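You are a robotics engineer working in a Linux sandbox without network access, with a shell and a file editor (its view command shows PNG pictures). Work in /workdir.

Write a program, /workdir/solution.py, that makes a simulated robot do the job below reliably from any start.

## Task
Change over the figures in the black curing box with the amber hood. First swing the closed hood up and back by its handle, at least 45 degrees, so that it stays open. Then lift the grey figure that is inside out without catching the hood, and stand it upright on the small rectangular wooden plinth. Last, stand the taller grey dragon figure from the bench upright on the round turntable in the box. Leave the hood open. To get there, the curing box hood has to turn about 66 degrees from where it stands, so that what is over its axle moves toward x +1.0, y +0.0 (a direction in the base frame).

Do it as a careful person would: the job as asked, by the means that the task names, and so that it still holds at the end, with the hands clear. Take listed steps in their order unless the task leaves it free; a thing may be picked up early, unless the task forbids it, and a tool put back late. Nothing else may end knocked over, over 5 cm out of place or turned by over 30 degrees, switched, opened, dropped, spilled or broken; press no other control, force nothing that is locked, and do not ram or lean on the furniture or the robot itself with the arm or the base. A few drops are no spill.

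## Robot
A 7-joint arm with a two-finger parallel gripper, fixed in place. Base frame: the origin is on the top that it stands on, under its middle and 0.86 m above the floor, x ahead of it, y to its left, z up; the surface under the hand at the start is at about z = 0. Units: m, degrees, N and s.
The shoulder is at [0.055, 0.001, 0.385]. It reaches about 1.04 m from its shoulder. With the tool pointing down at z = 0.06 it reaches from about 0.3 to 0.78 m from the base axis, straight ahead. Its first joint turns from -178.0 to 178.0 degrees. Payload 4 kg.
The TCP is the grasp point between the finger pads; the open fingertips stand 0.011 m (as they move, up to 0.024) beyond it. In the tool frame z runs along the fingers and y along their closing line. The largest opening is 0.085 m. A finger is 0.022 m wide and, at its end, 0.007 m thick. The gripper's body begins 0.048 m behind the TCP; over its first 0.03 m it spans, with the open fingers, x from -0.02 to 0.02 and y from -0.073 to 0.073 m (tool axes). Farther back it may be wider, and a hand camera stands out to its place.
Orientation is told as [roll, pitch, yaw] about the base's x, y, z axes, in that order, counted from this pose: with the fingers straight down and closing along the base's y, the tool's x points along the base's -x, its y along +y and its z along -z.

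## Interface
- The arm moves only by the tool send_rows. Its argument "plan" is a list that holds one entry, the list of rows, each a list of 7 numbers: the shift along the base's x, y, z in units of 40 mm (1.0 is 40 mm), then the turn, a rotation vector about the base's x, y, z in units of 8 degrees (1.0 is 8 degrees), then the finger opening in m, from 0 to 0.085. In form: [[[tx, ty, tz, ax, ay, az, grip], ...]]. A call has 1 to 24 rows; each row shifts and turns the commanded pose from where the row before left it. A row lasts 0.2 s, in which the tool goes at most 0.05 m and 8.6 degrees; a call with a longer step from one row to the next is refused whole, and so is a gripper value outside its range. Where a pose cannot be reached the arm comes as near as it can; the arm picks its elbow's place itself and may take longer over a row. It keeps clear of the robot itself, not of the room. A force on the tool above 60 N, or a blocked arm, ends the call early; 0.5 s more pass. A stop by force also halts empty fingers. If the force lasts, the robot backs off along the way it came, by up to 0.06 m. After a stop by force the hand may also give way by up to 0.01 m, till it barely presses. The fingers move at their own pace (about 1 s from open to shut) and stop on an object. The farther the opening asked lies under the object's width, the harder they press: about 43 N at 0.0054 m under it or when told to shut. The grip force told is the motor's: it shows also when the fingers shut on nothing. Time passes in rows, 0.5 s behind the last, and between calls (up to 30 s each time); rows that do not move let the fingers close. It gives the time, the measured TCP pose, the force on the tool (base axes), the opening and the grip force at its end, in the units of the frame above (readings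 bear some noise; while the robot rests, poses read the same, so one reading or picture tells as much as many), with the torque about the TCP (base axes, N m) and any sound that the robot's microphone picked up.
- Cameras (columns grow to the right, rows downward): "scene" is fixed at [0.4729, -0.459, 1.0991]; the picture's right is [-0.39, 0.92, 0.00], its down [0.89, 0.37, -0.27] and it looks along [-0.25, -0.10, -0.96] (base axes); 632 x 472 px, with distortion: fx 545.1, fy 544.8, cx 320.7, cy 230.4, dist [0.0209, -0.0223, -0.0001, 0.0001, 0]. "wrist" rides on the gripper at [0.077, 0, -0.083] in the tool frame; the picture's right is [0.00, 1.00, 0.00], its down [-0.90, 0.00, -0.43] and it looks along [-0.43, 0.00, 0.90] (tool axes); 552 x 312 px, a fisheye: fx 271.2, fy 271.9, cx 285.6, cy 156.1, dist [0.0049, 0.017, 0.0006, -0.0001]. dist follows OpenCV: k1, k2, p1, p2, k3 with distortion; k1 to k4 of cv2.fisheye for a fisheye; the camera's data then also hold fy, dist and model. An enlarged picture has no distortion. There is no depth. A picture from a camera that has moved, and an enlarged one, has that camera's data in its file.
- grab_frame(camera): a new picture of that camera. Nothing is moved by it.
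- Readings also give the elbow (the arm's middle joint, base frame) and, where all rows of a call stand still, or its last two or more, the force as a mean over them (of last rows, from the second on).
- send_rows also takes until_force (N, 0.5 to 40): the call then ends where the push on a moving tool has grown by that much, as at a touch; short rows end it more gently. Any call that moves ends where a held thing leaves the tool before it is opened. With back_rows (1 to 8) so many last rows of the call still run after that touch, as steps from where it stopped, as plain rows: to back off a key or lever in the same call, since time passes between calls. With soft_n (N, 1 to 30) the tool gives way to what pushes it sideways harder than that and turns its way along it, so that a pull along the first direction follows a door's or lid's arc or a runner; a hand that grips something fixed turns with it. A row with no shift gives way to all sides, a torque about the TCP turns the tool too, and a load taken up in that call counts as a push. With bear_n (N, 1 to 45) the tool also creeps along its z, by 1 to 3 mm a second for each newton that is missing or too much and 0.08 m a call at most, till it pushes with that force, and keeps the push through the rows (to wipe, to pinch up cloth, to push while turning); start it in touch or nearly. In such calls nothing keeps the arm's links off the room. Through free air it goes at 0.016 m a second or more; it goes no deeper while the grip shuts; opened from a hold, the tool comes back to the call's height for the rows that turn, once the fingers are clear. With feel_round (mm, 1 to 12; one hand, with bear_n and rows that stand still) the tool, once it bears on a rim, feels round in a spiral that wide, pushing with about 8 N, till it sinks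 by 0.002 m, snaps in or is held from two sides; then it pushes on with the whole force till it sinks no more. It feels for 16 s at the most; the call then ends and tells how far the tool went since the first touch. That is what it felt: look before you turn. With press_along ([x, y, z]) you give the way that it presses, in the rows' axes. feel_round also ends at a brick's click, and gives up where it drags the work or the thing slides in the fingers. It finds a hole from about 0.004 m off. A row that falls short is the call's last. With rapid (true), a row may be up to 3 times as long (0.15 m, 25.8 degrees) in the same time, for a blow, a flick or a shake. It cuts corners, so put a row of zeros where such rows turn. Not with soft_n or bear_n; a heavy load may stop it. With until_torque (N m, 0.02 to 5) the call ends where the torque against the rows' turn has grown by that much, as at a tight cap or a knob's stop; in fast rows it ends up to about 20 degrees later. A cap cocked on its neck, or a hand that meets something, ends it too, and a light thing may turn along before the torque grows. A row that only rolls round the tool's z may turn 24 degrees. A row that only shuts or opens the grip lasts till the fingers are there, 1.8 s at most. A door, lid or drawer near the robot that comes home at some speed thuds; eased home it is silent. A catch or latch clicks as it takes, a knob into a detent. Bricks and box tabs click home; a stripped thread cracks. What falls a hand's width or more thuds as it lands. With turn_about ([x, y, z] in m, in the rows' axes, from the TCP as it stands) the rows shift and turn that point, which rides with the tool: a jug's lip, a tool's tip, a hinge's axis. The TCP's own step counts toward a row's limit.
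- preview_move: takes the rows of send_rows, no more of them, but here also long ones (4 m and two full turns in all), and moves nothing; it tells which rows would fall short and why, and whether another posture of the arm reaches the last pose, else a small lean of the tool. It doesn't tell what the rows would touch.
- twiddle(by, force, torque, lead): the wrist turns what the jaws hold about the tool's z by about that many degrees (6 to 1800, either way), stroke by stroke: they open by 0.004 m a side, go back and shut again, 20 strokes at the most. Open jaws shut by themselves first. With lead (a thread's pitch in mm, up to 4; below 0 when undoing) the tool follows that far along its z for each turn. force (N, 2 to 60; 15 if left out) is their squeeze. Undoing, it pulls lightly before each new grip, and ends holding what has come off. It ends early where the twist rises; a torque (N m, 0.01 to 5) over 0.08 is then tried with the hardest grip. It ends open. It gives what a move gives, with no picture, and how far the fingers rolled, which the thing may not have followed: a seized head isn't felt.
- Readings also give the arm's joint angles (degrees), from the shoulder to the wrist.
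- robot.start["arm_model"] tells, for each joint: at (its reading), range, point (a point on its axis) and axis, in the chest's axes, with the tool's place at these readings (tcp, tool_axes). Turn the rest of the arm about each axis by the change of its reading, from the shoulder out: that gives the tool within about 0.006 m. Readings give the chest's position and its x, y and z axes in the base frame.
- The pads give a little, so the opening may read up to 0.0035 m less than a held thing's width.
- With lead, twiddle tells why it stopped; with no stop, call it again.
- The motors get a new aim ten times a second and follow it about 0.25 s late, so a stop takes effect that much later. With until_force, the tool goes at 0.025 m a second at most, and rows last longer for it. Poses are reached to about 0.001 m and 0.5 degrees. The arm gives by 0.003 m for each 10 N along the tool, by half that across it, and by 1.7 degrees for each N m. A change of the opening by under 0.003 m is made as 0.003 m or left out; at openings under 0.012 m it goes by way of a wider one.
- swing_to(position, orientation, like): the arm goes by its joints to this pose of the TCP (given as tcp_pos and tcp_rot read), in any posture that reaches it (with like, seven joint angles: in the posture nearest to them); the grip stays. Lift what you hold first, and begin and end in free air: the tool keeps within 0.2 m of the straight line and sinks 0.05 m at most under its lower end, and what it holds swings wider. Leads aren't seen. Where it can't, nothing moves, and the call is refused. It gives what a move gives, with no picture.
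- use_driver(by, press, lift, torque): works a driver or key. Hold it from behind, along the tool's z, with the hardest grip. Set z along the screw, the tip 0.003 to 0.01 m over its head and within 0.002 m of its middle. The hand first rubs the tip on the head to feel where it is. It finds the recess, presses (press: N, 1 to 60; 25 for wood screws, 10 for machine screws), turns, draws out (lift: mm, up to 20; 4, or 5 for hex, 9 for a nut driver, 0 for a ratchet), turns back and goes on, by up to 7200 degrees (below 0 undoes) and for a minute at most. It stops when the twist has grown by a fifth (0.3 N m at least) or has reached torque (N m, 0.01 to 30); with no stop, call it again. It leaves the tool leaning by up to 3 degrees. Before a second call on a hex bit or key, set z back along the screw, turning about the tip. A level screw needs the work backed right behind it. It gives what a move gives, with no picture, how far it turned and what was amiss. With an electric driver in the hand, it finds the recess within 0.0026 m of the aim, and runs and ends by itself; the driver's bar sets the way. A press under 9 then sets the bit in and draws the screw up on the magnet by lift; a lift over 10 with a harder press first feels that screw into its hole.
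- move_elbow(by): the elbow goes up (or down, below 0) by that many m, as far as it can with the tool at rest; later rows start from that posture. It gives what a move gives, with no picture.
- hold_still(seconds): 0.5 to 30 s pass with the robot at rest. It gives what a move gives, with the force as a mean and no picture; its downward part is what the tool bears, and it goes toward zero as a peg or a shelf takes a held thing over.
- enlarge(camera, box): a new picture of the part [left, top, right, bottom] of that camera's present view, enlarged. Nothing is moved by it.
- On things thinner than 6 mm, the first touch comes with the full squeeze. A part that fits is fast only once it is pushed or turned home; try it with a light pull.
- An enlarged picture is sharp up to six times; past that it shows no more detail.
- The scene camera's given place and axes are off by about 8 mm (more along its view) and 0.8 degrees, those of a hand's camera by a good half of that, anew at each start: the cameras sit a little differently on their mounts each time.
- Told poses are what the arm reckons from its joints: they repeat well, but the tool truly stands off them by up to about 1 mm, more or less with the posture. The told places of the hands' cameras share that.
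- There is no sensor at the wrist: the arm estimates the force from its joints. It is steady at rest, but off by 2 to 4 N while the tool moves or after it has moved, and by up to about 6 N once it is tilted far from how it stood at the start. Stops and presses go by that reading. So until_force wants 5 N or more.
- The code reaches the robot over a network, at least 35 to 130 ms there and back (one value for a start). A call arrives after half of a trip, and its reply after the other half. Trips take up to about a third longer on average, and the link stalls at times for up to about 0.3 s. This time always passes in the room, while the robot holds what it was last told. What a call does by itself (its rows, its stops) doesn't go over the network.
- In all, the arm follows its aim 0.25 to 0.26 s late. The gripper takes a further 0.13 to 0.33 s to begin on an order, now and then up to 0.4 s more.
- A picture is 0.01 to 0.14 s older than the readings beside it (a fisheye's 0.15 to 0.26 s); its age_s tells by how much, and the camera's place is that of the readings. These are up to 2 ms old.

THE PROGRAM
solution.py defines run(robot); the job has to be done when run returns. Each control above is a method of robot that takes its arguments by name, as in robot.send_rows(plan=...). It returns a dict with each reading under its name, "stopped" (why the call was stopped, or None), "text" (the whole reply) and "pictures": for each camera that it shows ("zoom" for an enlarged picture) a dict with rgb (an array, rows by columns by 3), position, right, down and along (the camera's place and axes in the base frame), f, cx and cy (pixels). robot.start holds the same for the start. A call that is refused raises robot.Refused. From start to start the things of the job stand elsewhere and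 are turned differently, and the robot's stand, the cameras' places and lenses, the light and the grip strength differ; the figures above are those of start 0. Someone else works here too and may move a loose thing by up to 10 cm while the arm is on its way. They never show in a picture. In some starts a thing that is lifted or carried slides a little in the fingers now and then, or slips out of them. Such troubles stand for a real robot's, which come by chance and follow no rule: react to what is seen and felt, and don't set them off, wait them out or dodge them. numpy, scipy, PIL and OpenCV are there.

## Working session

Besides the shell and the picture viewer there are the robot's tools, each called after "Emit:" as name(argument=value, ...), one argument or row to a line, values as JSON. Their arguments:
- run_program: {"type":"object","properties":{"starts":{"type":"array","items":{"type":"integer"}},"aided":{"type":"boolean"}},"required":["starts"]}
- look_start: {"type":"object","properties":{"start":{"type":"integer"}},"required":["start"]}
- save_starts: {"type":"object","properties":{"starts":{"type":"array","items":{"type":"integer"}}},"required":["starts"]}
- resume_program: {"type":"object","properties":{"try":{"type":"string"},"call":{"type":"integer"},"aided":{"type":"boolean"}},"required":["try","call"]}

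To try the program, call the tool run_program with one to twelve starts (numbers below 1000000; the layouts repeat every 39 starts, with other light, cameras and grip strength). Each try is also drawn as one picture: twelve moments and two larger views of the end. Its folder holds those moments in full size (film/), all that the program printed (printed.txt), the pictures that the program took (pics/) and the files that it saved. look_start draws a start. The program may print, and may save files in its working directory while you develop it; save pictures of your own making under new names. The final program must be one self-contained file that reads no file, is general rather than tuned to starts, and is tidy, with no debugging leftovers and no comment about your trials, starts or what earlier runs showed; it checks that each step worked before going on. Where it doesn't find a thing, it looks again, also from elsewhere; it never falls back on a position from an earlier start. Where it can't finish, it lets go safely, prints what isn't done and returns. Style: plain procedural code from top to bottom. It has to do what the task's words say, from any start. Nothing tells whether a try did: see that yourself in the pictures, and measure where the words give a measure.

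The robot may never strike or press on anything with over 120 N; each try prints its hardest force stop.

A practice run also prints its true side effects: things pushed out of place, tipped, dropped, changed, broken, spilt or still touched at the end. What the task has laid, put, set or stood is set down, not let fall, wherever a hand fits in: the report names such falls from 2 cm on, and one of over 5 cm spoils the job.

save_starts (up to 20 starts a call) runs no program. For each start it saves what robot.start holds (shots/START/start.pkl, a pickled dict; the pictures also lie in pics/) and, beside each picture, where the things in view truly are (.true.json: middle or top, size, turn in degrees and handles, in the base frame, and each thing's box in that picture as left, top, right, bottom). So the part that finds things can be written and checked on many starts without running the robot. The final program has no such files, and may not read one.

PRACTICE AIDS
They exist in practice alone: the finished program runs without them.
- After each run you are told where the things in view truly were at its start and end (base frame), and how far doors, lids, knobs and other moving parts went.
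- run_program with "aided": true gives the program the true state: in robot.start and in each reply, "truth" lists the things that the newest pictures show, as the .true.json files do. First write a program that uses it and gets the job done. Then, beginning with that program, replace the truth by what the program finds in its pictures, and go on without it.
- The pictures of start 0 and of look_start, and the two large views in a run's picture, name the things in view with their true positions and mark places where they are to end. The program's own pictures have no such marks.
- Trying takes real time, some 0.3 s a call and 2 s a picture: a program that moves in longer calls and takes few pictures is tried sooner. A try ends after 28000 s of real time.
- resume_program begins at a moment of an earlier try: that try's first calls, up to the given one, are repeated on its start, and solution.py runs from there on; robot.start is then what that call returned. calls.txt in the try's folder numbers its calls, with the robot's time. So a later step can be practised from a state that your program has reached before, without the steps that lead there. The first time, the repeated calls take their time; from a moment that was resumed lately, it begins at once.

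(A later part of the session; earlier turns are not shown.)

```bash
cd /workdir; sed -n 1,520p solution.py
```

```text
"""Change over the figures in the curing box: open the hood, robot figure out, dragon in."""
import itertools
from types import SimpleNamespace

import cv2
import numpy as np
from scipy.ndimage import distance_transform_edt, gaussian_filter, map_coordinates, maximum_filter
from scipy.optimize import least_squares
from scipy.spatial.transform import Rotation

UP = np.array([0.0, 0.0, 1.0])

# The curing box, in its own frame: origin on the bench under the turntable, x toward the hinge.
BOX_SIZE = np.array([0.29, 0.23, 0.04])
BOX_MIDDLE = np.array([-0.03, 0.0, 0.0])
TABLE_RADIUS, TABLE_TOP = 0.058, 0.048
BUTTON = np.array([-0.145, 0.07, 0.046])
DISPLAY, DISPLAY_SIZE = np.array([-0.145, -0.025, 0.041]), np.array([0.03, 0.09, 0.0])
HINGE = np.array([0.092, 0.0, 0.044])
HANDLE = np.array([-0.078, 0.0, 0.197])
HOOD_SIZE = np.array([0.182, 0.19, 0.128])
LAMP_POST = np.array([0.065, -0.07, 0.155])
HOOD_SWING, HOOD_OPEN = 73, 63
BENCH_SIZE, BENCH_MIDDLE = np.array([0.52, 0.8, 0.0]), np.array([-0.24, 0.0, 0.0])

# Space left to the machines beside the box, in its frame: x from, y from, y to, height.
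MACHINES = [(-0.11, 0.165, 0.7, 0.114), (-0.02, 0.165, 0.7, 0.2), (-0.085, -0.7, -0.13, 0.1),
            (-0.2, -0.7, -0.34, 0.32), (-0.35, 0.46, 0.7, 0.15), (-0.07, 0.42, 0.7, 0.32)]
SHELF_CORNER = (-0.05, 0.46)

# Poses of the hand, in the box's frame, that show the bench and the box.
BENCH_LOOKS = [(-0.265, 0.24, 0.4, 0, 0, -40), (-0.385, 0.24, 0.38, 0, 0, 0), (-0.385, 0, 0.36, -20, 0, 0),
               (-0.245, -0.02, 0.32, -20, 15, 0)]
BOX_LOOKS = [(-0.285, 0.06, 0.32, 0, 0, 80), (-0.195, 0.05, 0.3, 0, -25, 0)]
HOOD_LOOK = (-0.15, 0.1, 0.31, 0, -25, -15)
BESIDE_HOOD = (-0.065, 0.1, 0.32)
REST = (-0.3, 0.15, 0.33, 0, 0, 0)

# Places before the box from which a figure can be carried in past the button.
GATES = [(-0.225, -0.015, 0.0), (-0.225, 0.01, 0.0)]

# The loose things.
PLINTH_SIZE = np.array([0.1, 0.08, 0.025])
BASE_RADIUS, BASE_HEIGHT = 0.0255, 0.014
JUG_FOOT, JUG_RADIUS, JUG_HEIGHT = 0.05, 0.06, 0.145
JUG_HANDLE = np.array([[0.065, 0.0095, 0.13], [0.098, 0.0095, 0.128], [0.095, 0.0095, 0.03]])
CLUTTER_HEIGHT = 0.048

# The figures. Their marks are prominent points, in mm from the middle of the foot. A grip is the
# figure's turn against the hand, its leeway, the hand's shift to the side in m, and its cost.
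ROBOT = dict(
    name="robot figure", height=0.08, grip_height=0.045, lean=38, lying_tilt=110, safe_slide=0.016,
    grips=[(0, 18, 0, 0), (180, 18, 0, 0), (90, 18, 0, 1.1), (-90, 18, 0, 1.1)],
    marks=[(18, -2, 66), (-19, 0, 66), (3, -3, 74), (-2, 1, 72), (9, 8, 64), (-5, 5, 64), (10, -6, 64),
           (-11, -6, 64), (15, 4, 66), (-12, 3, 62), (14, 11, 70), (-14, 11, 70), (0, -12, 56),
           (7, -19, 34), (5, -22, 24), (3, 19, 24), (-2, 19, 32)])
DRAGON = dict(
    name="dragon", height=0.106, grip_height=0.07, lean=32, lying_tilt=95, safe_slide=0.008,
    grips=[(10, 18, 0.002, 0), (62, 14, 0.011, 0.9), (-128, 14, -0.01, 0.9), (110, 10, -0.012, 1.5),
           (180, 10, -0.004, 2)],
    marks=[(4, -9, 102), (-4, -9, 92), (-8, -7, 84), (-10, -1, 80), (-13, 5, 78), (-7, 6, 82), (-15, 13, 90),
           (-16, 19, 94), (-25, 17, 84), (-27, 23, 80), (-29, 14, 70), (-2, 9, 88), (4, 12, 92),
           (14, 16, 93), (28, 20, 82), (29, 15, 70), (13, 0, 56)])

# Balls that cover one half of the open hand: x, y, z and radius in mm, in the tool's frame.
HALF_HAND = np.array([
    (0, 47, 3, 9), (0, 51, -20, 14), (0, 55, -45, 19), (0, 50, -70, 22), (0, 18, -70, 23), (-33, 5, -88, 22),
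    (97, 8, -101, 25), (72, 5, -100, 23), (63, 24, -150, 27), (0, 2, -110, 45), (0, 2, -160, 46),
    (0, 2, -220, 48), (0, 2, -300, 58)]) / 1000
HAND = np.concatenate([HALF_HAND, HALF_HAND * [1, -1, 1, 1]])
UPPER_ARM, FOREARM, WRIST_BACK, LONGEST_ARM, REACH = 0.42, 0.314, 0.31, 0.71, 0.98
OPEN, THINNEST_HOLD = 0.085, 0.013
TRAVEL_HEIGHT, STAND_OFF, CARRY_GAP = 0.3, 0.07, 0.012

# The map of the bench: the size of its cells, and its corner in the box's frame.
CELL = np.array([0.006, 0.006, 0.004])
CORNER = np.array([-0.75, -0.51, 0.0])

# What is known of the hand and of the room; filled in as the job goes on.
hand = SimpleNamespace()
room = SimpleNamespace(plinth=SimpleNamespace())


# ---------------------------------------------------------------- geometry

def unit(v):
    return v / (np.linalg.norm(v, axis=-1, keepdims=True) + 1e-12)


def turned(roll=0.0, pitch=0.0, yaw=0.0):
    """Rotation matrices from angles in degrees, which may be arrays."""
    angles = np.stack(np.broadcast_arrays(roll, pitch, yaw), -1)
    matrices = Rotation.from_euler("xyz", angles.reshape(-1, 3), degrees=True).as_matrix()
    return matrices.reshape(angles.shape + (3,))


def placed(points, at, axes):
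    """Points of a body, in the base frame, for one pose of the body or for many."""
    return np.asarray(at)[..., None, :] + np.asarray(points) @ np.swapaxes(axes, -1, -2)


def local(points, thing):
    return (points - thing.at) @ thing.axes


def body(at, axes):
    return SimpleNamespace(at=np.asarray(at, float), axes=axes)


def flat_body(pose):
    """A thing on the bench, from [x, y, yaw]."""
    return body(on_level(pose, 0.0), turned(yaw=pose[..., 2]))


def on_level(xy, z):
    return np.concatenate([xy[..., :2], np.broadcast_to(z, xy.shape[:-1])[..., None]], -1)


def grid(*ranges):
    return np.stack(np.meshgrid(*ranges, indexing="ij"), -1).reshape(-1, len(ranges))


def circle(radius, count=28):
    angle = np.linspace(0, 2 * np.pi, count, endpoint=False)
    return np.stack([radius * np.cos(angle), radius * np.sin(angle), 0 * angle], -1)


def rectangle(size, count=9):
    corners = np.array([[1, 1, 0], [-1, 1, 0], [-1, -1, 0], [1, -1, 0], [1, 1, 0]]) * size / 2
    return np.concatenate([np.linspace(a, b, count) for a, b in zip(corners, corners[1:])])


# ---------------------------------------------------------------- pictures

def make_view(picture):
    """A pinhole picture with its camera's pose and the channels that are matched."""
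    light = np.log(picture["rgb"].astype(np.float32) + 12)
    red, green, blue = light.transpose(2, 0, 1)
    down, right = np.gradient(gaussian_filter(light.mean(2), 1.0))
    edges = -(right + 1j * down) ** 2
    return SimpleNamespace(
        rgb=picture["rgb"], at=np.array(picture["position"], float), f=picture["f"],
        axes=np.column_stack([picture["right"], picture["down"], picture["along"]]),
        middle=np.array([picture["cx"], picture["cy"]]), blurred={},
        hidden=np.zeros(red.shape, bool),
        channels={"dark": -light.mean(2), "warm": red - blue, "grain": edges / (np.abs(edges) + 0.04 ** 2),
                  "purple": np.minimum(red, blue) - green + 0.3 * np.minimum(blue - red, 0.5),
                  "cyan": np.minimum(green, blue) - red})


def project(view, points):
    seen = (points - view.at) @ view.axes
    return seen[..., :2] / np.maximum(seen[..., 2:], 1e-3) * view.f + view.middle


def rays(view, pixels):
    flat = (pixels - view.middle) / view.f
    return unit(on_level(flat, 1.0) @ view.axes.T)


def all_pixels(view):
    rows, columns = view.rgb.shape[:2]
    return np.stack(np.meshgrid(np.arange(columns), np.arange(rows)), -1)


def mask_fingers(view, tcp, tool, opening):
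    along = rays(view, all_pixels(view)) @ tool
    eye = (view.at - tcp) @ tool
    tip = 0.027 - 0.014 * (opening / 0.085) ** 2
    for x in np.linspace(-0.012, 0.013, 11):
        reach = (x - eye[0]) / np.minimum(along[..., 0], -1e-6)
        outward = np.abs(eye[1] + reach * along[..., 1]) - opening / 2
        back = tip - eye[2] - reach * along[..., 2]
        view.hidden |= (back > 0) & (outward > -0.004) & (outward < 0.012 + 0.4 * back) | (back > tip + 0.04)


def sample(view, channel, pixels, blur=1.0):
    """A channel's values at these pixels; nan outside the picture and behind the fingers."""
    blur = max(0.7, round(2 * blur) / 2)
    if (channel, blur) not in view.blurred:
        smooth = gaussian_filter(view.channels[channel], blur)
        view.blurred[channel, blur] = np.where(view.hidden, np.nan, smooth)
    return map_coordinates(view.blurred[channel, blur], [pixels[..., 1], pixels[..., 0]],
                           order=1, cval=np.nan)


def pixel_size(view, points):
    return float(np.median(np.linalg.norm(points - view.at, axis=-1))) / view.f


def grain(view, points, scale):
    """The edges at these points, as complex numbers whose phase is twice the edge's angle."""
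    blur = 0.6 * scale / pixel_size(view, points[..., 0, :])
    return np.nan_to_num(sample(view, "grain", project(view, points), blur))


def loop_match(views, loops, scale):
    """How well the pictures' edges run along closed loops of points, up to 1."""
    total = 0.0
    for view in views:
        pixels = project(view, loops)
        along = unit(np.roll(pixels, -1, -2) - np.roll(pixels, 1, -2)) @ [1, -1j]
        total = total + (grain(view, loops, scale) * along ** 2).real.mean(-1)
    return total / len(views)


def edge_steps(view, channel, loops, scale):
    """Along closed loops of points: the channel's step from outside to inside, and weights."""
    pixels = project(view, loops)
    side = np.roll(pixels, -1, -2) - pixels
    middle = pixels + side / 2
    out = unit(side[..., ::-1] * [1, -1])
    out *= np.sign(((middle - middle.mean(-2, keepdims=True)) * out).sum(-1, keepdims=True))
    reach = max(1.2, scale / pixel_size(view, loops[..., 0, :]))
    inside, outside = (sample(view, channel, middle + way * reach * out, reach / 2) for way in (-1, 1))
    length = np.linalg.norm(side, axis=-1)
    return inside - outside, length / length.sum(-1, keepdims=True)


def outline_match(views, channel, outline, height, at, axes, scale, contrast):
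    """How well a prism's outline shows, from -1 to 1, for each pose of the middle of its foot."""
    foot = placed(outline, at, axes)
    axis = axes[..., None, :, 2]
    normal = placed(np.cross(np.roll(outline, -1, 0) - np.roll(outline, 1, 0), UP), 0 * at, axes)
    total, seen = 0.0, 0.0
    for view in views:
        to_eye = view.at - foot
        far = (normal * to_eye).sum(-1) * ((to_eye - axis * height / 2) * axis).sum(-1) < 0
        step, weight = edge_steps(view, channel, foot + far[..., None] * height * axis, scale)
        total = total + np.nansum(weight * np.tanh(step / contrast), -1)
        seen = seen + (weight * np.isfinite(step)).sum(-1)
    return total / np.maximum(seen, 0.5 + 0.25 * len(views))


def rate_all(score, poses, scale):
    return np.concatenate([score(part, scale) for part in np.array_split(poses, len(poses) // 3000 + 1)])


def best_fit(score, poses, steps, scale, keep=6):
    """Rate these poses coarsely, then refine the best few. Gives the best pose and its score."""
    steps = np.array(steps, float)
    rated = rate_all(score, poses, scale)
    leads = []
    for _ in range(keep):
        leads.append(poses[np.argmax(rated)])
        rated[(np.abs(poses - leads[-1]) <= 2.5 * steps).all(1)] = -np.inf
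    leads = np.array(leads)
    moves = grid(*[(0, -1, 1)] * len(steps))
    for shrink in (0.6, 0.5, 0.4, 0.3, 0.25, 0.2, 0.15, 0.1, 0.07):
        trials = leads[:, None] + moves * steps * shrink
        rated = score(trials.reshape(-1, len(steps)), max(0.0012, scale * shrink)).reshape(keep, -1)
        leads = trials[np.arange(keep), rated.argmax(1)]
    return leads[rated.max(1).argmax()], rated.max()


def shifted(view, error):
    axes = view.axes @ Rotation.from_rotvec(error[3:]).as_matrix()
    return SimpleNamespace(**{**vars(view), "at": view.at + view.axes @ error[:3], "axes": axes})


def mounting_error(views):
    """The wrist camera's shift and turn on its mount that make these views agree."""
    sift = cv2.SIFT_create(contrastThreshold=0.015, enable_precise_upscale=True)
    found = [sift.detectAndCompute(cv2.cvtColor(view.rgb, cv2.COLOR_RGB2GRAY), np.uint8(~view.hidden))
             for view in views]
    pairs = []
    for (a, (spots_a, marks_a)), (b, (spots_b, marks_b)) in itertools.combinations(zip(views, found), 2):
        if min(len(spots_a), len(spots_b)) > 1:
            same = [first for first, second in cv2.BFMatcher().knnMatch(marks_a, marks_b, k=2)
                    if first.distance < 0.75 * second.distance]
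            pairs.append((a, np.reshape([spots_a[m.queryIdx].pt for m in same], (-1, 2)),
                          b, np.reshape([spots_b[m.trainIdx].pt for m in same], (-1, 2))))

    def misses(error):
        result = [np.zeros(0)]
        for a, pixels_a, b, pixels_b in pairs:
            a, b = shifted(a, error), shifted(b, error)
            rays_a, rays_b = rays(a, pixels_a), rays(b, pixels_b)
            plane_a, plane_b = np.cross(b.at - a.at, rays_a), np.cross(b.at - a.at, rays_b)
            result.append(a.f * (plane_a * rays_b).sum(1) / np.sqrt((plane_a ** 2 + plane_b ** 2).sum(1)))
        return np.concatenate(result)

    error, usual = np.zeros(6), np.array([0.004] * 3 + [0.008] * 3)
    for gate, softness in ((12, 3), (3, 1), (1.5, 0.5)):
        good = np.abs(misses(error)) < gate
        error = least_squares(lambda e: np.r_[misses(e)[good], e / usual], error,
                              loss="soft_l1", f_scale=softness, x_scale=usual).x
    return error


# ---------------------------------------------------------------- moving
# A pose of the hand is [x, y, z, roll, pitch, yaw].

def tool_axes(pose):
    return turned(pose[..., 3], pose[..., 4], pose[..., 5]) * [-1, 1, -1]


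def bearing(at):
    """The direction of a point from the shoulder."""
    return np.degrees(np.arctan2(at[..., 1] - hand.shoulder[1], at[..., 0] - hand.shoulder[0]))


def pose_of(at, angles):
    """The pose with its yaw counted so that no move between two poses passes the wrist's stop."""
    at, angles = np.broadcast_arrays(np.asarray(at, float), np.asarray(angles, float))
    yaw = bearing(at) + (angles[..., 2] - bearing(at)) % 360
    return np.concatenate([at, angles[..., :2], yaw[..., None]], -1)


def angles_of(tool):
    m = tool * [-1, 1, -1]
    return np.degrees(np.stack([np.arctan2(m[..., 2, 1], m[..., 2, 2]), -np.arcsin(np.clip(m[..., 2, 0], -1, 1)),
                                np.arctan2(m[..., 1, 0], m[..., 0, 0])], -1))


def backed(pose, distance):
    """The pose drawn back along the fingers."""
    return np.concatenate([pose[..., :3] - distance * tool_axes(pose)[..., 2], pose[..., 3:]], -1)


def raised(pose, height):
    return pose + height * np.eye(6)[2]


def note(reply):
    hand.pose = pose_of(reply["tcp_pos"], reply["tcp_rot"])
    hand.width, hand.squeeze, hand.elbow = reply["width"], reply["finger_force"], np.array(reply["elbow"])
    return reply


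def rows_along(poses):
    """One row from each pose to the next."""
    tools = tool_axes(poses)
    turns = Rotation.from_matrix(tools[1:] @ tools[:-1].transpose(0, 2, 1)).as_rotvec(degrees=True)
    return np.c_[np.diff(poses[:, :3], axis=0) / 0.04, turns / 8, [hand.grip] * len(turns)].tolist()


def send(rows, **options):
    """Run the rows. Says whether the robot stopped or fell short on the way."""
    for first in range(0, len(rows), 24):
        reply = note(hand.robot.send_rows(plan=[rows[first:first + 24]], **options))
        if reply["stopped"] or "out of reach" in reply["text"]:
            return True
    return False


def small_steps(poses, step):
    """The way from the hand's pose through these poses, in steps that one row can make."""
    way = [hand.pose]
    for pose in poses:
        gap = pose - way[-1]
        count = int(max(np.linalg.norm(gap[:3]) / step, np.abs(gap[3:]).sum() / 8) + 0.99)
        way += list(np.linspace(way[-1], pose, count + 1)[1:])
    return np.array(way)


def move(*poses, step=0.04, **options):
    way = small_steps(poses, step)
    return send(rows_along(way), **options) if len(way) > 1 else False


def in_reach(poses):
    way = small_steps(poses, 0.02)
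    way = way[np.linspace(0, len(way) - 1, 25).round().astype(int)]
    return "every row is in reach" in hand.robot.preview_move(plan=[rows_along(way)])["text"]


def keep_elbow_up():
    """An elbow that has drifted to the side would sweep the shelves when the arm folds."""
    arm = unit(backed(hand.pose, WRIST_BACK)[:3] - hand.shoulder)
    side = unit(np.cross(UP, arm))
    upper_arm = hand.elbow - hand.shoulder
    if abs(upper_arm @ side) > 0.6 * upper_arm @ np.cross(arm, side):
        note(hand.robot.move_elbow(by=0.2))


def set_grip(opening):
    hand.grip = opening
    send([[0, 0, 0, 0, 0, 0, opening]])


def take_view(target=None, radius=0.1):
    """A wrist picture round the target, or a wide one."""
    send([[0, 0, 0, 0, 0, 0, hand.grip]] * 2)
    tool, lens = tool_axes(hand.pose), hand.lens
    centre, half = np.array([lens.cx, lens.size[1] / 2]), lens.size[1] / 2
    if target is not None:
        seen = ((target - hand.pose[:3]) @ tool - lens.at) @ lens.axes
        centre = [lens.cx, lens.cy] + lens.f * np.arccos(unit(seen)[2]) * unit(seen[:2])
        half = min(half, lens.f * radius / np.linalg.norm(seen))
    corner = np.clip(centre - half, 0, lens.size - 2 * half)
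    reply = hand.robot.enlarge(camera="wrist", box=[int(v) for v in (*corner, *(corner + 2 * half))])
    view = shifted(make_view(reply["pictures"]["zoom"]), lens.error)
    mask_fingers(view, hand.pose[:3], tool, hand.width)
    return view


def begin(robot):
    start = robot.start
    hand.robot, hand.grip, hand.load = robot, OPEN, None
    hand.shoulder = np.array(start["chest position"]) + [0.055, 0, 0]
    note(start)
    picture, tool = start["pictures"]["wrist"], tool_axes(hand.pose)
    view = make_view(picture)
    hand.lens = SimpleNamespace(
        at=(view.at - hand.pose[:3]) @ tool, axes=tool.T @ view.axes, f=view.f, cx=picture["cx"],
        cy=picture["cy"], size=np.array(view.rgb.shape[1::-1]), error=np.zeros(6))


def pose_above(target, pitch):
    """A pose that has the camera straight over the target, leaning outward if that is far."""
    span = min(np.linalg.norm((target - hand.shoulder)[:2]), 0.78)
    over = on_level(hand.shoulder + turned(yaw=bearing(target))[:, 0] * span, TRAVEL_HEIGHT + 0.01)
    pose = pose_of(over, [-max(0, span - 0.48) * 120, pitch, bearing(target) + 90])
    pose[:2] -= (tool_axes(pose) @ hand.lens.at)[:2]
    return pose


# ---------------------------------------------------------------- finding things

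def around(point, reach, step):
    span = np.arange(-reach, reach + step / 2, step)
    return point[0] + span, point[1] + span


def near_enough(points):
    return np.linalg.norm((points - hand.shoulder)[:, :2], axis=1) < REACH


def bench_cells(step):
    """Places on the bench before the machines, in the base frame."""
    cells = grid(np.arange(-0.55, -0.11, step), np.arange(-0.36, 0.44, step), [0.0])
    cells = placed(cells, room.box.at, room.box.axes)
    return cells[near_enough(cells)]


def within(points, thing, size, middle=0.0):
    return (np.abs(local(points, thing) - middle)[..., :2] < size[:2] / 2).all(-1)


def level(points):
    """The height of what a figure would stand on at these places."""
    return np.select([np.linalg.norm((points - room.box.at)[..., :2], axis=-1) < TABLE_RADIUS,
                      within(points, room.box, BOX_SIZE, BOX_MIDDLE), within(points, room.plinth, PLINTH_SIZE)],
                     [TABLE_TOP, BOX_SIZE[2], PLINTH_SIZE[2]], 0.0)


def machine_height(points):
    x, y, _ = np.moveaxis(local(points, room.box), -1, 0)
    return np.max([height * ((x > front) & (y > right) & (y < left)) for front, right, left, height in MACHINES], 0)


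def hood_at(box, angle):
    """The hood as a body with its origin in the middle of its open side."""
    axes = box.axes @ turned(pitch=angle)
    return body(box.at + box.axes @ HINGE - axes[..., 0] * HOOD_SIZE[0] / 2, axes)


def hood_match(views, hood, scale):
    return outline_match(views, "warm", rectangle(HOOD_SIZE), HOOD_SIZE[2], hood.at, hood.axes, scale, 0.3)


def box_match(views, poses, scale):
    """The amber hood's outline, with the purple button and the cyan display before it."""
    box = flat_body(poses)
    score = 2 * hood_match(views, hood_at(box, 0.0), scale)
    for channel, spots in (("purple", [BUTTON]), ("cyan", DISPLAY + np.outer([-1, 0, 1], [0, 0.02, 0]))):
        spots = placed(spots, box.at, box.axes)
        colour = [sample(view, channel, project(view, spots), 0.005 / pixel_size(view, spots)) for view in views]
        score += np.nan_to_num(np.tanh(np.mean(colour, -1) / 0.3)).max(0) / 2
    return score / 3


def spot_box(view):
    """The box anywhere in one picture, roughly."""
    cyan = sample(view, "cyan", all_pixels(view), 0.008 * view.f / view.at[2])
    cyan = np.nan_to_num(cyan)
    peaks = np.argwhere((cyan == maximum_filter(cyan, 9)) & (cyan > 0.1))
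    peaks = peaks[np.argsort(-cyan[tuple(peaks.T)])[:40]]
    if not len(peaks):
        return None
    toward = rays(view, peaks[:, ::-1])
    displays = view.at + toward * (DISPLAY[2] - view.at[2]) / toward[:, 2:]
    turns = grid(np.arange(-180, 180, 5.0), np.arange(-0.03, 0.031, 0.01))
    offsets = np.einsum("nij,nj->ni", turned(yaw=turns[:, 0]), DISPLAY + np.outer(turns[:, 1], [0, 1, 0]))
    poses = on_level(displays[:, None] - offsets, turns[:, 0]).reshape(-1, 3)
    pose, score = best_fit(lambda p, scale: box_match([view], p, scale), poses, [0.01, 0.01, 5], 0.008)
    return (pose, score) if score > 0.5 else None


def fit_box(views, rough):
    poses = grid(*around(rough, 0.05, 0.01), rough[2] + np.arange(-8, 9, 4))
    return best_fit(lambda p, scale: box_match(views, p, scale), poses, [0.01, 0.01, 4], 0.006)


def fit_hood(views):
    angle, score = best_fit(lambda p, scale: hood_match(views, hood_at(room.box, p[:, 0]), scale),
                            grid(np.arange(0.0, 86.0)), [2], 0.004, keep=3)
    return angle[0], score


def plinth_match(views, plinth, scale):
    return outline_match(views, "warm", rectangle(PLINTH_SIZE, 6), PLINTH_SIZE[2], plinth.at, plinth.axes, scale, 0.2)


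def fit_plinth(views, places):
    """The floor is wooden too, so a fit counts only if it lies well on the bench."""
    def score(poses, scale):
        on_bench = within(on_level(poses, 0.0), room.box, BENCH_SIZE - 0.02, BENCH_MIDDLE)
        return plinth_match(views, flat_body(poses), scale) * on_bench

    places = places[~within(places, room.box, BOX_SIZE + 0.06, BOX_MIDDLE)]
    poses = np.concatenate([on_level(places, yaw) for yaw in range(0, 180, 15)])
    pose, score = best_fit(score, poses, [0.012, 0.012, 15], 0.008)
    return flat_body(pose), score


def base_match(views, at, axes, scale):
    return outline_match(views, "dark", circle(BASE_RADIUS), BASE_HEIGHT, at, axes, scale, 0.6)
```

```bash
cd /workdir; sed -n 520,900p solution.py
```

```text
def rim_match(views, figure, height, scale):
    return loop_match(views, placed(circle(BASE_RADIUS, 24) + height * UP, figure.at, figure.axes), scale)


def faint_lines(views, loops, scale):
    steps = np.concatenate([edge_steps(view, "dark", loop, scale)[0] for view in views for loop in loops], -1)
    faint = np.tanh(np.abs(steps) / 0.05) * np.exp(-(steps / 0.5) ** 2)
    return np.nansum(faint, -1) / np.maximum(np.isfinite(steps).sum(-1), steps.shape[-1] / 3)


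def fit_jug(views):
    """The clear jug shows only as faint lines: its rim, its foot and its handle."""
    def score(places, scale):
        return faint_lines(views, [on_level(places, z)[:, None] + circle(radius, 40)
                                   for radius, z in ((JUG_RADIUS, JUG_HEIGHT), (JUG_FOOT, 0.0))], scale)

    place, rating = best_fit(score, bench_cells(0.007)[:, :2], [0.007, 0.007], 0.003)
    jugs = flat_body(on_level(np.tile(place, (180, 1)), np.arange(0, 360, 2)))
    edge = np.concatenate([np.linspace(a, b, 10) for a, b in zip(JUG_HANDLE, JUG_HANDLE[1:])])
    handle = np.concatenate([edge, edge[::-1] * [1, -1, 1]])
    best = faint_lines(views, [placed(handle, jugs.at, jugs.axes)], 0.002).argmax()
    return body(jugs.at[best], jugs.axes[best]), rating


def map_cells():
    """The map's cells in the box's frame, and the same in the base frame."""
    xs, ys = CORNER[0] + CELL[0] * np.arange(170), CORNER[1] + CELL[1] * np.arange(190)
    cells = grid(xs, ys, [0.0]).reshape(len(xs), len(ys), 3)
    return cells, placed(cells, room.box.at, room.box.axes)


def find_clutter(views):
    """The map's cells that show as bare bench in none of the views."""
    cells, ground = map_cells()
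    bare = np.zeros(cells.shape[:2], bool)
    for view in views:
        plain = True
        for channel, limit in (("dark", 0.5), ("warm", 0.22), ("purple", 0.12)):
            usual = np.nanmedian(sample(view, channel, project(view, bench_cells(0.02))))
            plain = plain & (np.abs(sample(view, channel, project(view, ground + 0.02 * UP)) - usual) < limit)
        bare |= plain
    return ~bare & (cells[..., 0] < -0.11) & ~within(ground, room.box, BOX_SIZE + 0.02, BOX_MIDDLE)


def stereo(views, centre, reach):
    """Gives a function that tells, from 0 to 1, how well the views agree on something raised near points."""
    xs, ys = around(centre, reach, 0.0008)
    ground = grid(xs, ys, [0.0]).reshape(len(xs), len(ys), 3)
    details = [np.where(view.hidden, 0, gaussian_filter(view.channels["dark"], 0.8)
                        - gaussian_filter(view.channels["dark"], 3)) for view in views]
    floor, layers = maximum_filter(level(ground), 11), []
    for z in np.arange(0.0, 0.19, 0.002):
        flats = [cv2.remap(detail, project(view, ground + z * UP).astype(np.float32), None, cv2.INTER_LINEAR)
                 for view, detail in zip(views, details)]
        flats = [(flat, np.sqrt(cv2.blur(flat * flat, (5, 5)) + 0.02 ** 2)) for flat in flats]
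        agreement = np.min([cv2.blur(a * b, (5, 5)) / (size_a * size_b)
                            for (a, size_a), (b, size_b) in itertools.combinations(flats, 2)], 0)
        layers.append(cv2.blur(agreement.clip(0) * (z > floor + 0.006), (3, 3))[::2, ::2])
    near, wide = (maximum_filter(np.stack(layers, -1), (n, n, n + 2)) for n in (3, 5))

    def agreement_at(points, scale):
        index = np.moveaxis((points - ground[0, 0]) / [0.0016, 0.0016, 0.002], -1, 0)
        return map_coordinates(wide if scale > 0.0024 else near, index, order=1)

    return agreement_at


def standing_body(poses):
    """From its foot's [x, y, yaw]. With its base partly on the turntable, it leans outward."""
    foot = on_level(poses, level(on_level(poses, 0.0)))
    outward = on_level(foot - room.box.at, 0.0)
    beyond = np.linalg.norm(outward, axis=-1, keepdims=True) - TABLE_RADIUS
    lean = ((beyond > 0) & (beyond < BASE_RADIUS)) * (TABLE_TOP - BOX_SIZE[2]) / (BASE_RADIUS + np.abs(beyond))
    tipping = Rotation.from_rotvec(lean * np.cross(UP, unit(outward))).as_matrix()
    return body(foot + BASE_RADIUS * lean * UP, tipping @ turned(yaw=poses[..., 2]))


def lying_body(poses, tilt):
    """From its foot's [x, y, heading, spin]. The foot may stick out over the edge of the box."""
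    foot, axes = on_level(poses, 0.0), turned(pitch=tilt, yaw=poses[..., 2]) @ turned(yaw=poses[..., 3])
    on_box = within(foot + 0.025 * axes[..., 2], room.box, BOX_SIZE, BOX_MIDDLE)
    return body(on_level(foot, np.maximum(level(foot), on_box * BOX_SIZE[2]) + BASE_RADIUS + 0.002), axes)


def shape_match(figure, agreement, thing, scale):
    """How well the stereo views show the figure's marks, with free air round them, at this pose."""
    beside = np.concatenate([circle(0.045, 8) + 0.04 * UP, circle(0.045, 8) + 0.07 * UP,
                             circle(0.012, 4) + (figure.height + 0.025) * UP])
    on, off = (agreement(placed(points, thing.at, thing.axes), scale).mean(-1)
               for points in (np.array(figure.marks) / 1000, beside))
    other = next(other for other in room.figures if other is not figure)
    return on - off - (np.linalg.norm(thing.at - other.at, axis=-1) < 0.03)


def fit_standing(figure, views, agreement, centre):
    def shape(poses, scale):
        return shape_match(figure, agreement, standing_body(poses), scale)

    def score(poses, scale):
        return shape(poses, scale) + rim_match(views, standing_body(poses), BASE_HEIGHT, scale)

    poses = grid(*around(centre, 0.072, 0.004), np.arange(0, 360, 15))
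    poses = poses[np.argsort(-rate_all(shape, poses, 0.003))[:6000]]
    pose, rating = best_fit(score, poses, [0.004, 0.004, 15], 0.003)
    return standing_body(pose), rating * (shape(pose, 0.0012) > 0.42)


def fit_lying(figure, views, agreement, centre):
    """The dark displays of the box and the machines look like a base on its side, so they are left out."""
    def foot_match(poses, scale):
        thing = lying_body(poses, figure.lying_tilt)
        return base_match(views, thing.at, thing.axes, scale)

    def score(poses, scale):
        thing = lying_body(poses, figure.lying_tilt)
        return shape_match(figure, agreement, thing, scale) + 2 * foot_match(poses, scale)

    poses = grid(*around(centre, 0.095, 0.005), np.arange(0, 360, 15), [0.0])
    feet = on_level(poses, 0.0)
    left_out = (machine_height(feet) > 0) | within(feet, room.box, DISPLAY_SIZE + 0.03, DISPLAY)
    poses = poses[np.argsort(2 * left_out - rate_all(foot_match, poses, 0.004))[:400]]
    poses = np.concatenate([poses + [0, 0, 0, spin] for spin in range(0, 360, 30)])
    pose, rating = best_fit(score, poses, [0.005, 0.005, 15, 30], 0.003)
    foot = foot_match(pose, 0.0012)
    return lying_body(pose, figure.lying_tilt) if foot > 0.45 and rating - 2 * foot > 0.26 else None


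def fit_figure(figure, views, centre):
    """The figure near the centre, or None. Unless it clearly stands, it may have fallen."""
    agreement = stereo(views, centre, 0.125)
    standing, rating = fit_standing(figure, views, agreement, centre)
    if rating > 1.15:
        return standing
    enough = 0.65 if standing.at[2] >= BOX_SIZE[2] else 0.76
    return fit_lying(figure, views, agreement, centre) or (standing if rating > enough else None)


def facing_skin(figure, eye):
    """Points in the figure's frame, roughly where an eye there sees its lower part."""
    toward = unit(on_level(eye, 0.0))
    across, height = grid(np.arange(-0.018, 0.019, 0.002), np.arange(0.022, figure.grip_height - 0.011, 0.002)).T
    trunk = np.outer(across, np.cross(UP, toward)) + np.outer(height, UP) + 0.006 * toward
    wall = np.concatenate([circle(BASE_RADIUS + 0.001, 80) + z * UP for z in np.arange(-0.002, 0.015, 0.002)])
    top = grid(*around([0, 0], 0.024, 0.0024), [0.018])
    base = np.concatenate([wall, top[np.linalg.norm(top[:, :2], axis=1) < 0.024]])
    return np.concatenate([trunk, base[base @ toward > -0.007]])


def follow_held(figure, view, lifted):
    """Correct the gripped figure's pose by matching its edges with those in the last view of it.

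    Closing jaws shift and spin it on the ground; once lifted, it slides and swings between them.
    Says whether the figure was recognised.
    """
    last_view, last = figure.last_seen
    skin = facing_skin(figure, local(last_view.at, last))
    pinched, closing = local(hand.pose[:3], figure), tool_axes(hand.pose)[:, 1]

    def moved(changes):
        axes = turned(changes[..., 3], changes[..., 4]) @ figure.axes @ turned(yaw=changes[..., 5])
        return body(figure.at + changes[..., :3], axes)

    def doubt(changes):
        thing = moved(changes)
        slide = thing.at + thing.axes @ pinched - hand.pose[:3]
        twist = np.linalg.norm(thing.axes @ (closing @ figure.axes) - closing, axis=-1)
        sunk = np.maximum(level(figure.at) - 0.003 - thing.at[:, 2], 0)
        odd = 0.1 * twist if lifted else np.abs(changes) @ [0, 0, 12, 0.002, 0.002, 0]
        return odd + (slide ** 2).sum(1) / 0.09 ** 2 + (sunk / 0.01) ** 2 + 0.0005 * np.abs(changes[:, 3:]).sum(1)

    def score(changes, scale):
        points = skin[::7] if len(changes) > 1 else skin
        thing = moved(changes)
        before = grain(last_view, placed(points, last.at, last.axes), scale)
        now = grain(view, placed(points, thing.at, thing.axes), scale)
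        return (unit(now) @ unit(before).conj()).real - doubt(changes)

    rating = unchanged = score(np.zeros((1, 6)), 0.0012)[0]
    if unchanged < 0.65:
        leans = np.arange(-36, 37, 12)
        changes = grid(*around([0, 0], 0.048, 0.004), np.arange(-0.024, 0.013, 0.006), leans, leans, [0.0])
        doubts = doubt(changes)
        likely = changes[doubts < doubts.min() + 0.17]
        change, rating = best_fit(score, likely, [0.004, 0.004, 0.006, 12, 12, 20], 0.003)
        if rating > max(0.3, unchanged + 0.05):
            vars(figure).update(vars(moved(change)))
    if rating > 0.3:
        figure.last_seen = view, body(figure.at, figure.axes)
    return rating > 0.3

# ---------------------------------------------------------------- planning

def tilt_of(thing):
    return np.degrees(np.arccos(np.clip(thing.axes[..., 2, 2], -1, 1)))


def is_standing(figure):
    return tilt_of(figure) < 45


def spine(figure):
    return figure.at + np.outer([0.1, 0.45, 0.8], figure.axes[:, 2]) * figure.height


def map_room(moving):
    """Map the floor to carry over, and how far each place is from all but the moving figure."""
    cells, ground = map_cells()

    def disc(middle, radius, height):
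        return height * (np.linalg.norm((ground - middle)[..., :2], axis=-1) < radius)

    known = within(ground, room.plinth, PLINTH_SIZE + 0.03)
    for point in np.concatenate([spine(figure) for figure in room.figures]):
        known |= disc(point, 0.042, True)
    button, post = placed([BUTTON, LAMP_POST], room.box.at, room.box.axes)
    room.clutter &= ~known
    low = np.max([level(ground), CLUTTER_HEIGHT * room.clutter, disc(button, 0.014, BUTTON[2])], 0)
    tall = [machine_height(ground), disc(post, 0.012, LAMP_POST[2])]
    tall += [disc(point, 0.033, point[2] + 0.025) for figure in room.figures if figure is not moving
             for point in spine(figure)]
    if room.jug is not None:
        tall += [disc(room.jug.at, JUG_RADIUS + 0.003, JUG_HEIGHT),
                 disc(room.jug.at + 0.085 * room.jug.axes[:, 0], 0.02, JUG_HEIGHT - 0.01)]
    heights = CELL[2] * np.arange(80)
    solid = heights <= np.max([low, *tall], 0)[..., None] + 0.001
    near = (cells[..., 0] > -0.1) & (np.abs(cells[..., 1]) < 0.12)
    inside = local(ground[near][:, None] + np.outer(heights, UP), hood_at(room.box, room.hood_angle))
    solid[near] |= (np.abs(inside - HOOD_SIZE[2] / 2 * UP) < HOOD_SIZE / 2 + 0.002).all(-1)
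    room.distance = distance_transform_edt(~solid, CELL)
    room.floor = maximum_filter(low, footprint=np.hypot(*np.mgrid[-7:8, -7:8]) < 7.1)


def on_map(table, points, order):
    index = np.moveaxis((local(points, room.box) - CORNER) / CELL, -1, 0)
    return map_coordinates(table, index[:table.ndim], order=order, mode="nearest")


def crowding(centres, radii):
    """0 where all the balls have room, and 1 for each one that just touches something."""
    gaps = on_map(room.distance, centres, 1) - radii
    return (np.clip(1 - gaps / 0.02, 0, 2) ** 3).sum(-1)


def strain(poses):
    """0 for poses that the arm takes with ease, elbow up, and over 1 near its limits or the shelf."""
    arm, fingers = backed(poses, WRIST_BACK)[..., :3] - hand.shoulder, tool_axes(poses)[..., 2]
    span = np.linalg.norm(arm, axis=-1)
    along = np.clip((FOREARM ** 2 + span ** 2 - UPPER_ARM ** 2) / (2 * FOREARM * span), -1, 1)[..., None]
    forearm = along * unit(arm) + np.sqrt(1 - along ** 2) * unit(np.cross(arm, np.cross(arm, UP)))
    bend, lean = np.degrees(np.arccos(np.clip([(forearm * fingers).sum(-1), -fingers[..., 2]], -1, 1)))
    twist = np.abs(poses[..., 5] - bearing(poses) - 180)
    from_shelf = np.linalg.norm(local(hand.shoulder + arm, room.box)[..., :2] - SHELF_CORNER, axis=-1)
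    excess = [(span - 0.68) / 0.025, (0.42 - span) / 0.04, (twist - 158) / 10, (30 - bend) / 8, (bend - 108) / 8,
              (lean - 44) / 8, (0.29 - from_shelf) / 0.03]
    return (np.maximum(excess, 0) ** 2).sum(0)


def way_in(poses):
    """From above, down to the stand-off, then along the fingers to the pose."""
    return [raised(backed(poses, STAND_OFF), 0.06), backed(poses, STAND_OFF), backed(poses, STAND_OFF / 2), poses]


def stance_cost(poses):
    way = np.array(way_in(poses))
    return (crowding(placed(HAND[:, :3], way[..., :3], tool_axes(way)), HAND[:, 3]) + strain(way)).max(0)


def in_tool(figure, pose):
    tool = tool_axes(pose)
    return body((figure.at - pose[:3]) @ tool, tool.T @ figure.axes)


def in_room(held, pose):
    tool = tool_axes(pose)
    return body(pose[:3] + tool @ held.at, tool @ held.axes)


def set_down_poses(held, pose, spots):
    """Poses that stand the held figure on one of the spots, with their costs, best first.

    Its heavy base rights the figure, so it may be left a little tilted where room is short.
    """
    axis = in_room(held, pose).axes[:, 2]
    tilt = tilt_of(in_room(held, pose))
    choices = grid(np.arange(len(spots)), np.arange(0, 360, 5 if len(spots) == 1 else 15) + pose[5],
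                   np.unique(np.minimum([0, 8, 16, 24, 32], tilt)))
    spot, yaw, left = spots[choices[:, 0].astype(int)], choices[:, 1], choices[:, 2]
    righting = Rotation.from_rotvec(np.outer(tilt - left, unit(np.cross(axis, UP))), degrees=True).as_matrix()
    angles = on_level(angles_of(righting @ tool_axes(pose)), yaw)
    foot = on_level(spot, level(spot) + BASE_RADIUS * np.sin(np.radians(left)))
    poses = pose_of(foot - tool_axes(np.c_[foot, angles]) @ held.at, angles)
    cost = (stance_cost(poses) + (left / 16) ** 2 + 0.003 * np.abs(poses - pose)[:, 3:].sum(1)
            + 4 * np.linalg.norm(poses[:, :2] - pose[:2], axis=1))
    order = np.argsort(cost)
    return poses[order], cost[order]


def from_button(points):
    return np.linalg.norm((local(points, room.box) - BUTTON)[..., :2], axis=-1)


def free_spots(figure):
    """The nearest level places with room for the figure, up no step and well on the bench, or else its goal."""
    spots = grid(*around(figure.at, 0.24, 0.03), [0.0])
    spots = np.concatenate([[figure.goal.at], on_level(spots, level(spots))])
    even = (np.ptp(level(spots[:, None] + circle(0.032, 8)), axis=1) == 0) & (level(spots) < level(figure.at) + 0.015)
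    roomy = on_map(room.distance, on_level(spots, level(spots) + 0.06), 1) > 0.045
    bare = on_map(room.floor, spots, 0) <= level(spots) + 0.001
    depth = local(spots, room.box)[:, 0]
    spots = spots[even & roomy & bare & (from_button(spots) > 0.07) & (depth > -0.43) & (depth < 0.025)]
    spots = spots[np.argsort(np.linalg.norm(spots - figure.at, axis=1))[:20]]
    return spots if len(spots) else figure.goal.at[None]


def grasp_poses(figure, spots):
    """Poses to take the figure in, with their costs, best first. A lying one is taken by its base."""
    if is_standing(figure):
        turn, lean = grid(np.arange(0, 360, 4), figure.lean + np.arange(-14, 15, 7)).T
        best_turn, leeway, shift, extra = np.array(figure.grips).T
        off = ((turn[:, None] - best_turn + 180) % 360 - 180) / leeway
        cost = (np.minimum(0.7 * off ** 2, 6) + extra).min(1) + ((lean - figure.lean) / 12) ** 2
        tools = figure.axes @ turned(pitch=-lean, yaw=-turn) * [-1, 1, -1]
        grip = figure.at + figure.grip_height * figure.axes[:, 2] + tools[:, :, 1] * shift[np.abs(off).argmin(1), None]
        poses = backed(pose_of(grip, angles_of(tools)), 0.005)
    else:
        heading = np.degrees(np.arctan2(figure.axes[1, 2], figure.axes[0, 2]))
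        yaw, lean = grid(np.add.outer([heading, heading + 180], [-8, 0, 8]).ravel(), np.arange(-42, 43, 6)).T
        poses = backed(pose_of(figure.at + 0.009 * figure.axes[:, 2], np.c_[0 * yaw, -lean, yaw]), 0.008)
        over_its_body = tool_axes(poses)[:, :, 2] @ figure.axes[:, 2] < -0.58
        cost = 50 * over_its_body + 30 * (1 - np.abs(np.cos(np.radians(yaw - heading))))
    cost = cost + stance_cost(poses)
    best = np.argsort(cost)[:24]
    cost = cost[best] + [set_down_poses(in_tool(figure, pose), pose, spots)[1][0] for pose in poses[best]]
    return poses[best][np.argsort(cost)], np.sort(cost)


def lay_ways(figure, held, nodes, count):
    """Ways of the hand that take the figure's foot through the nodes, with their lengths and costs.

    The figure keeps as low as the things under it and beside the hand allow, so that it cannot fall far.
    """
    rim = placed(circle(BASE_RADIUS, 8), held.at, held.axes)
    core = held.at + np.outer([0.45, 0.8], held.axes[:, 2]) * figure.height
    balls = np.concatenate([HAND, np.c_[rim + 0.008 * held.axes[:, 2], [0.0] * 8], np.c_[core, [0.028] * 2]])
    ways = np.concatenate([np.linspace(nodes[:, k], nodes[:, k + 1], count, axis=1) for k in range(4)], 1)
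    feet, tools = ways[..., :3].copy(), tool_axes(ways)
    floor = on_map(room.floor, feet, 0)
    underside = np.concatenate([placed(rim, 0 * UP, tools)[..., 2], placed(core, 0 * UP, tools)[..., 2] - 0.026], -1)
    ways[..., :3] = on_level(feet - tools @ held.at, floor + CARRY_GAP - underside.min(-1))
    lifts = np.array([0, 0.012, 0.03, 0.05, 0.075, 0.11, 0.15])
    centres = placed(balls[:, :3], ways[..., :3], tools)
    costs = np.stack([0.25 * crowding(centres + lift * UP, balls[:, 3]) + lift + 10 * lift ** 2 for lift in lifts], -1)
    ways[..., 2] += lifts[costs.argmin(-1)]
    lengths = (np.linalg.norm(np.gradient(feet[..., :2], axis=1), axis=-1)
               + 0.001 * np.abs(np.gradient(ways[..., 3:], axis=1)).sum(-1))
    hazards = floor - level(feet) + np.clip(0.07 - from_button(feet), 0, 0.03) * 30
    drops = ways[..., 2] + underside.min(-1) - level(feet)
    return ways, np.cumsum(lengths, 1), drops, ((0.05 + costs.min(-1) + hazards + 0.1 * strain(ways)) * lengths).sum(1)


def carry_way(figure, held, ends):
    """The cheapest way to just over one of the end poses: on to a place with room, turn there, then on.
    The last part may lead through a gate before the box.

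    Gives its poses and how many of them make up the next leg. A leg ends low over the ground, or where the
    base has just come over a step, so that a figure that has slid down cannot shove the plinth along.
    """
    start, ends = (np.concatenate([p[..., :3] + tool_axes(p) @ held.at, p[..., 3:]], -1) for p in (hand.pose, ends))
    turning = np.concatenate([[start[:3]], ends[:, :3], bench_cells(0.05)])
    turning = turning[local(turning, room.box)[:, 0] > min(-0.45, local(start[:3], room.box)[0] - 0.001)]
    nodes = np.tile(start, (1 + len(GATES), len(turning), len(ends), 5, 1))
    nodes[..., 2:, :] = ends[:, None]
    nodes[..., 1:4, :3] = turning[:, None, None]
    nodes[1:, ..., 3, :3] = placed(GATES, room.box.at, room.box.axes)[:, None, None]
    nodes = nodes.reshape(-1, 5, 6)
    costs = np.concatenate([lay_ways(figure, held, part, 12)[-1] for part in np.array_split(nodes, 8)])
    ways, gone, drops, costs = lay_ways(figure, held, nodes[np.argsort(costs)[:16]], 60)
    way, gone, drops = ways[costs.argmin()], gone[costs.argmin()], drops[costs.argmin()]
    ramped = (way[:, 2] - 3 * np.maximum(np.abs(gone - gone[:, None]) - 0.008, 0)).max(1)
```

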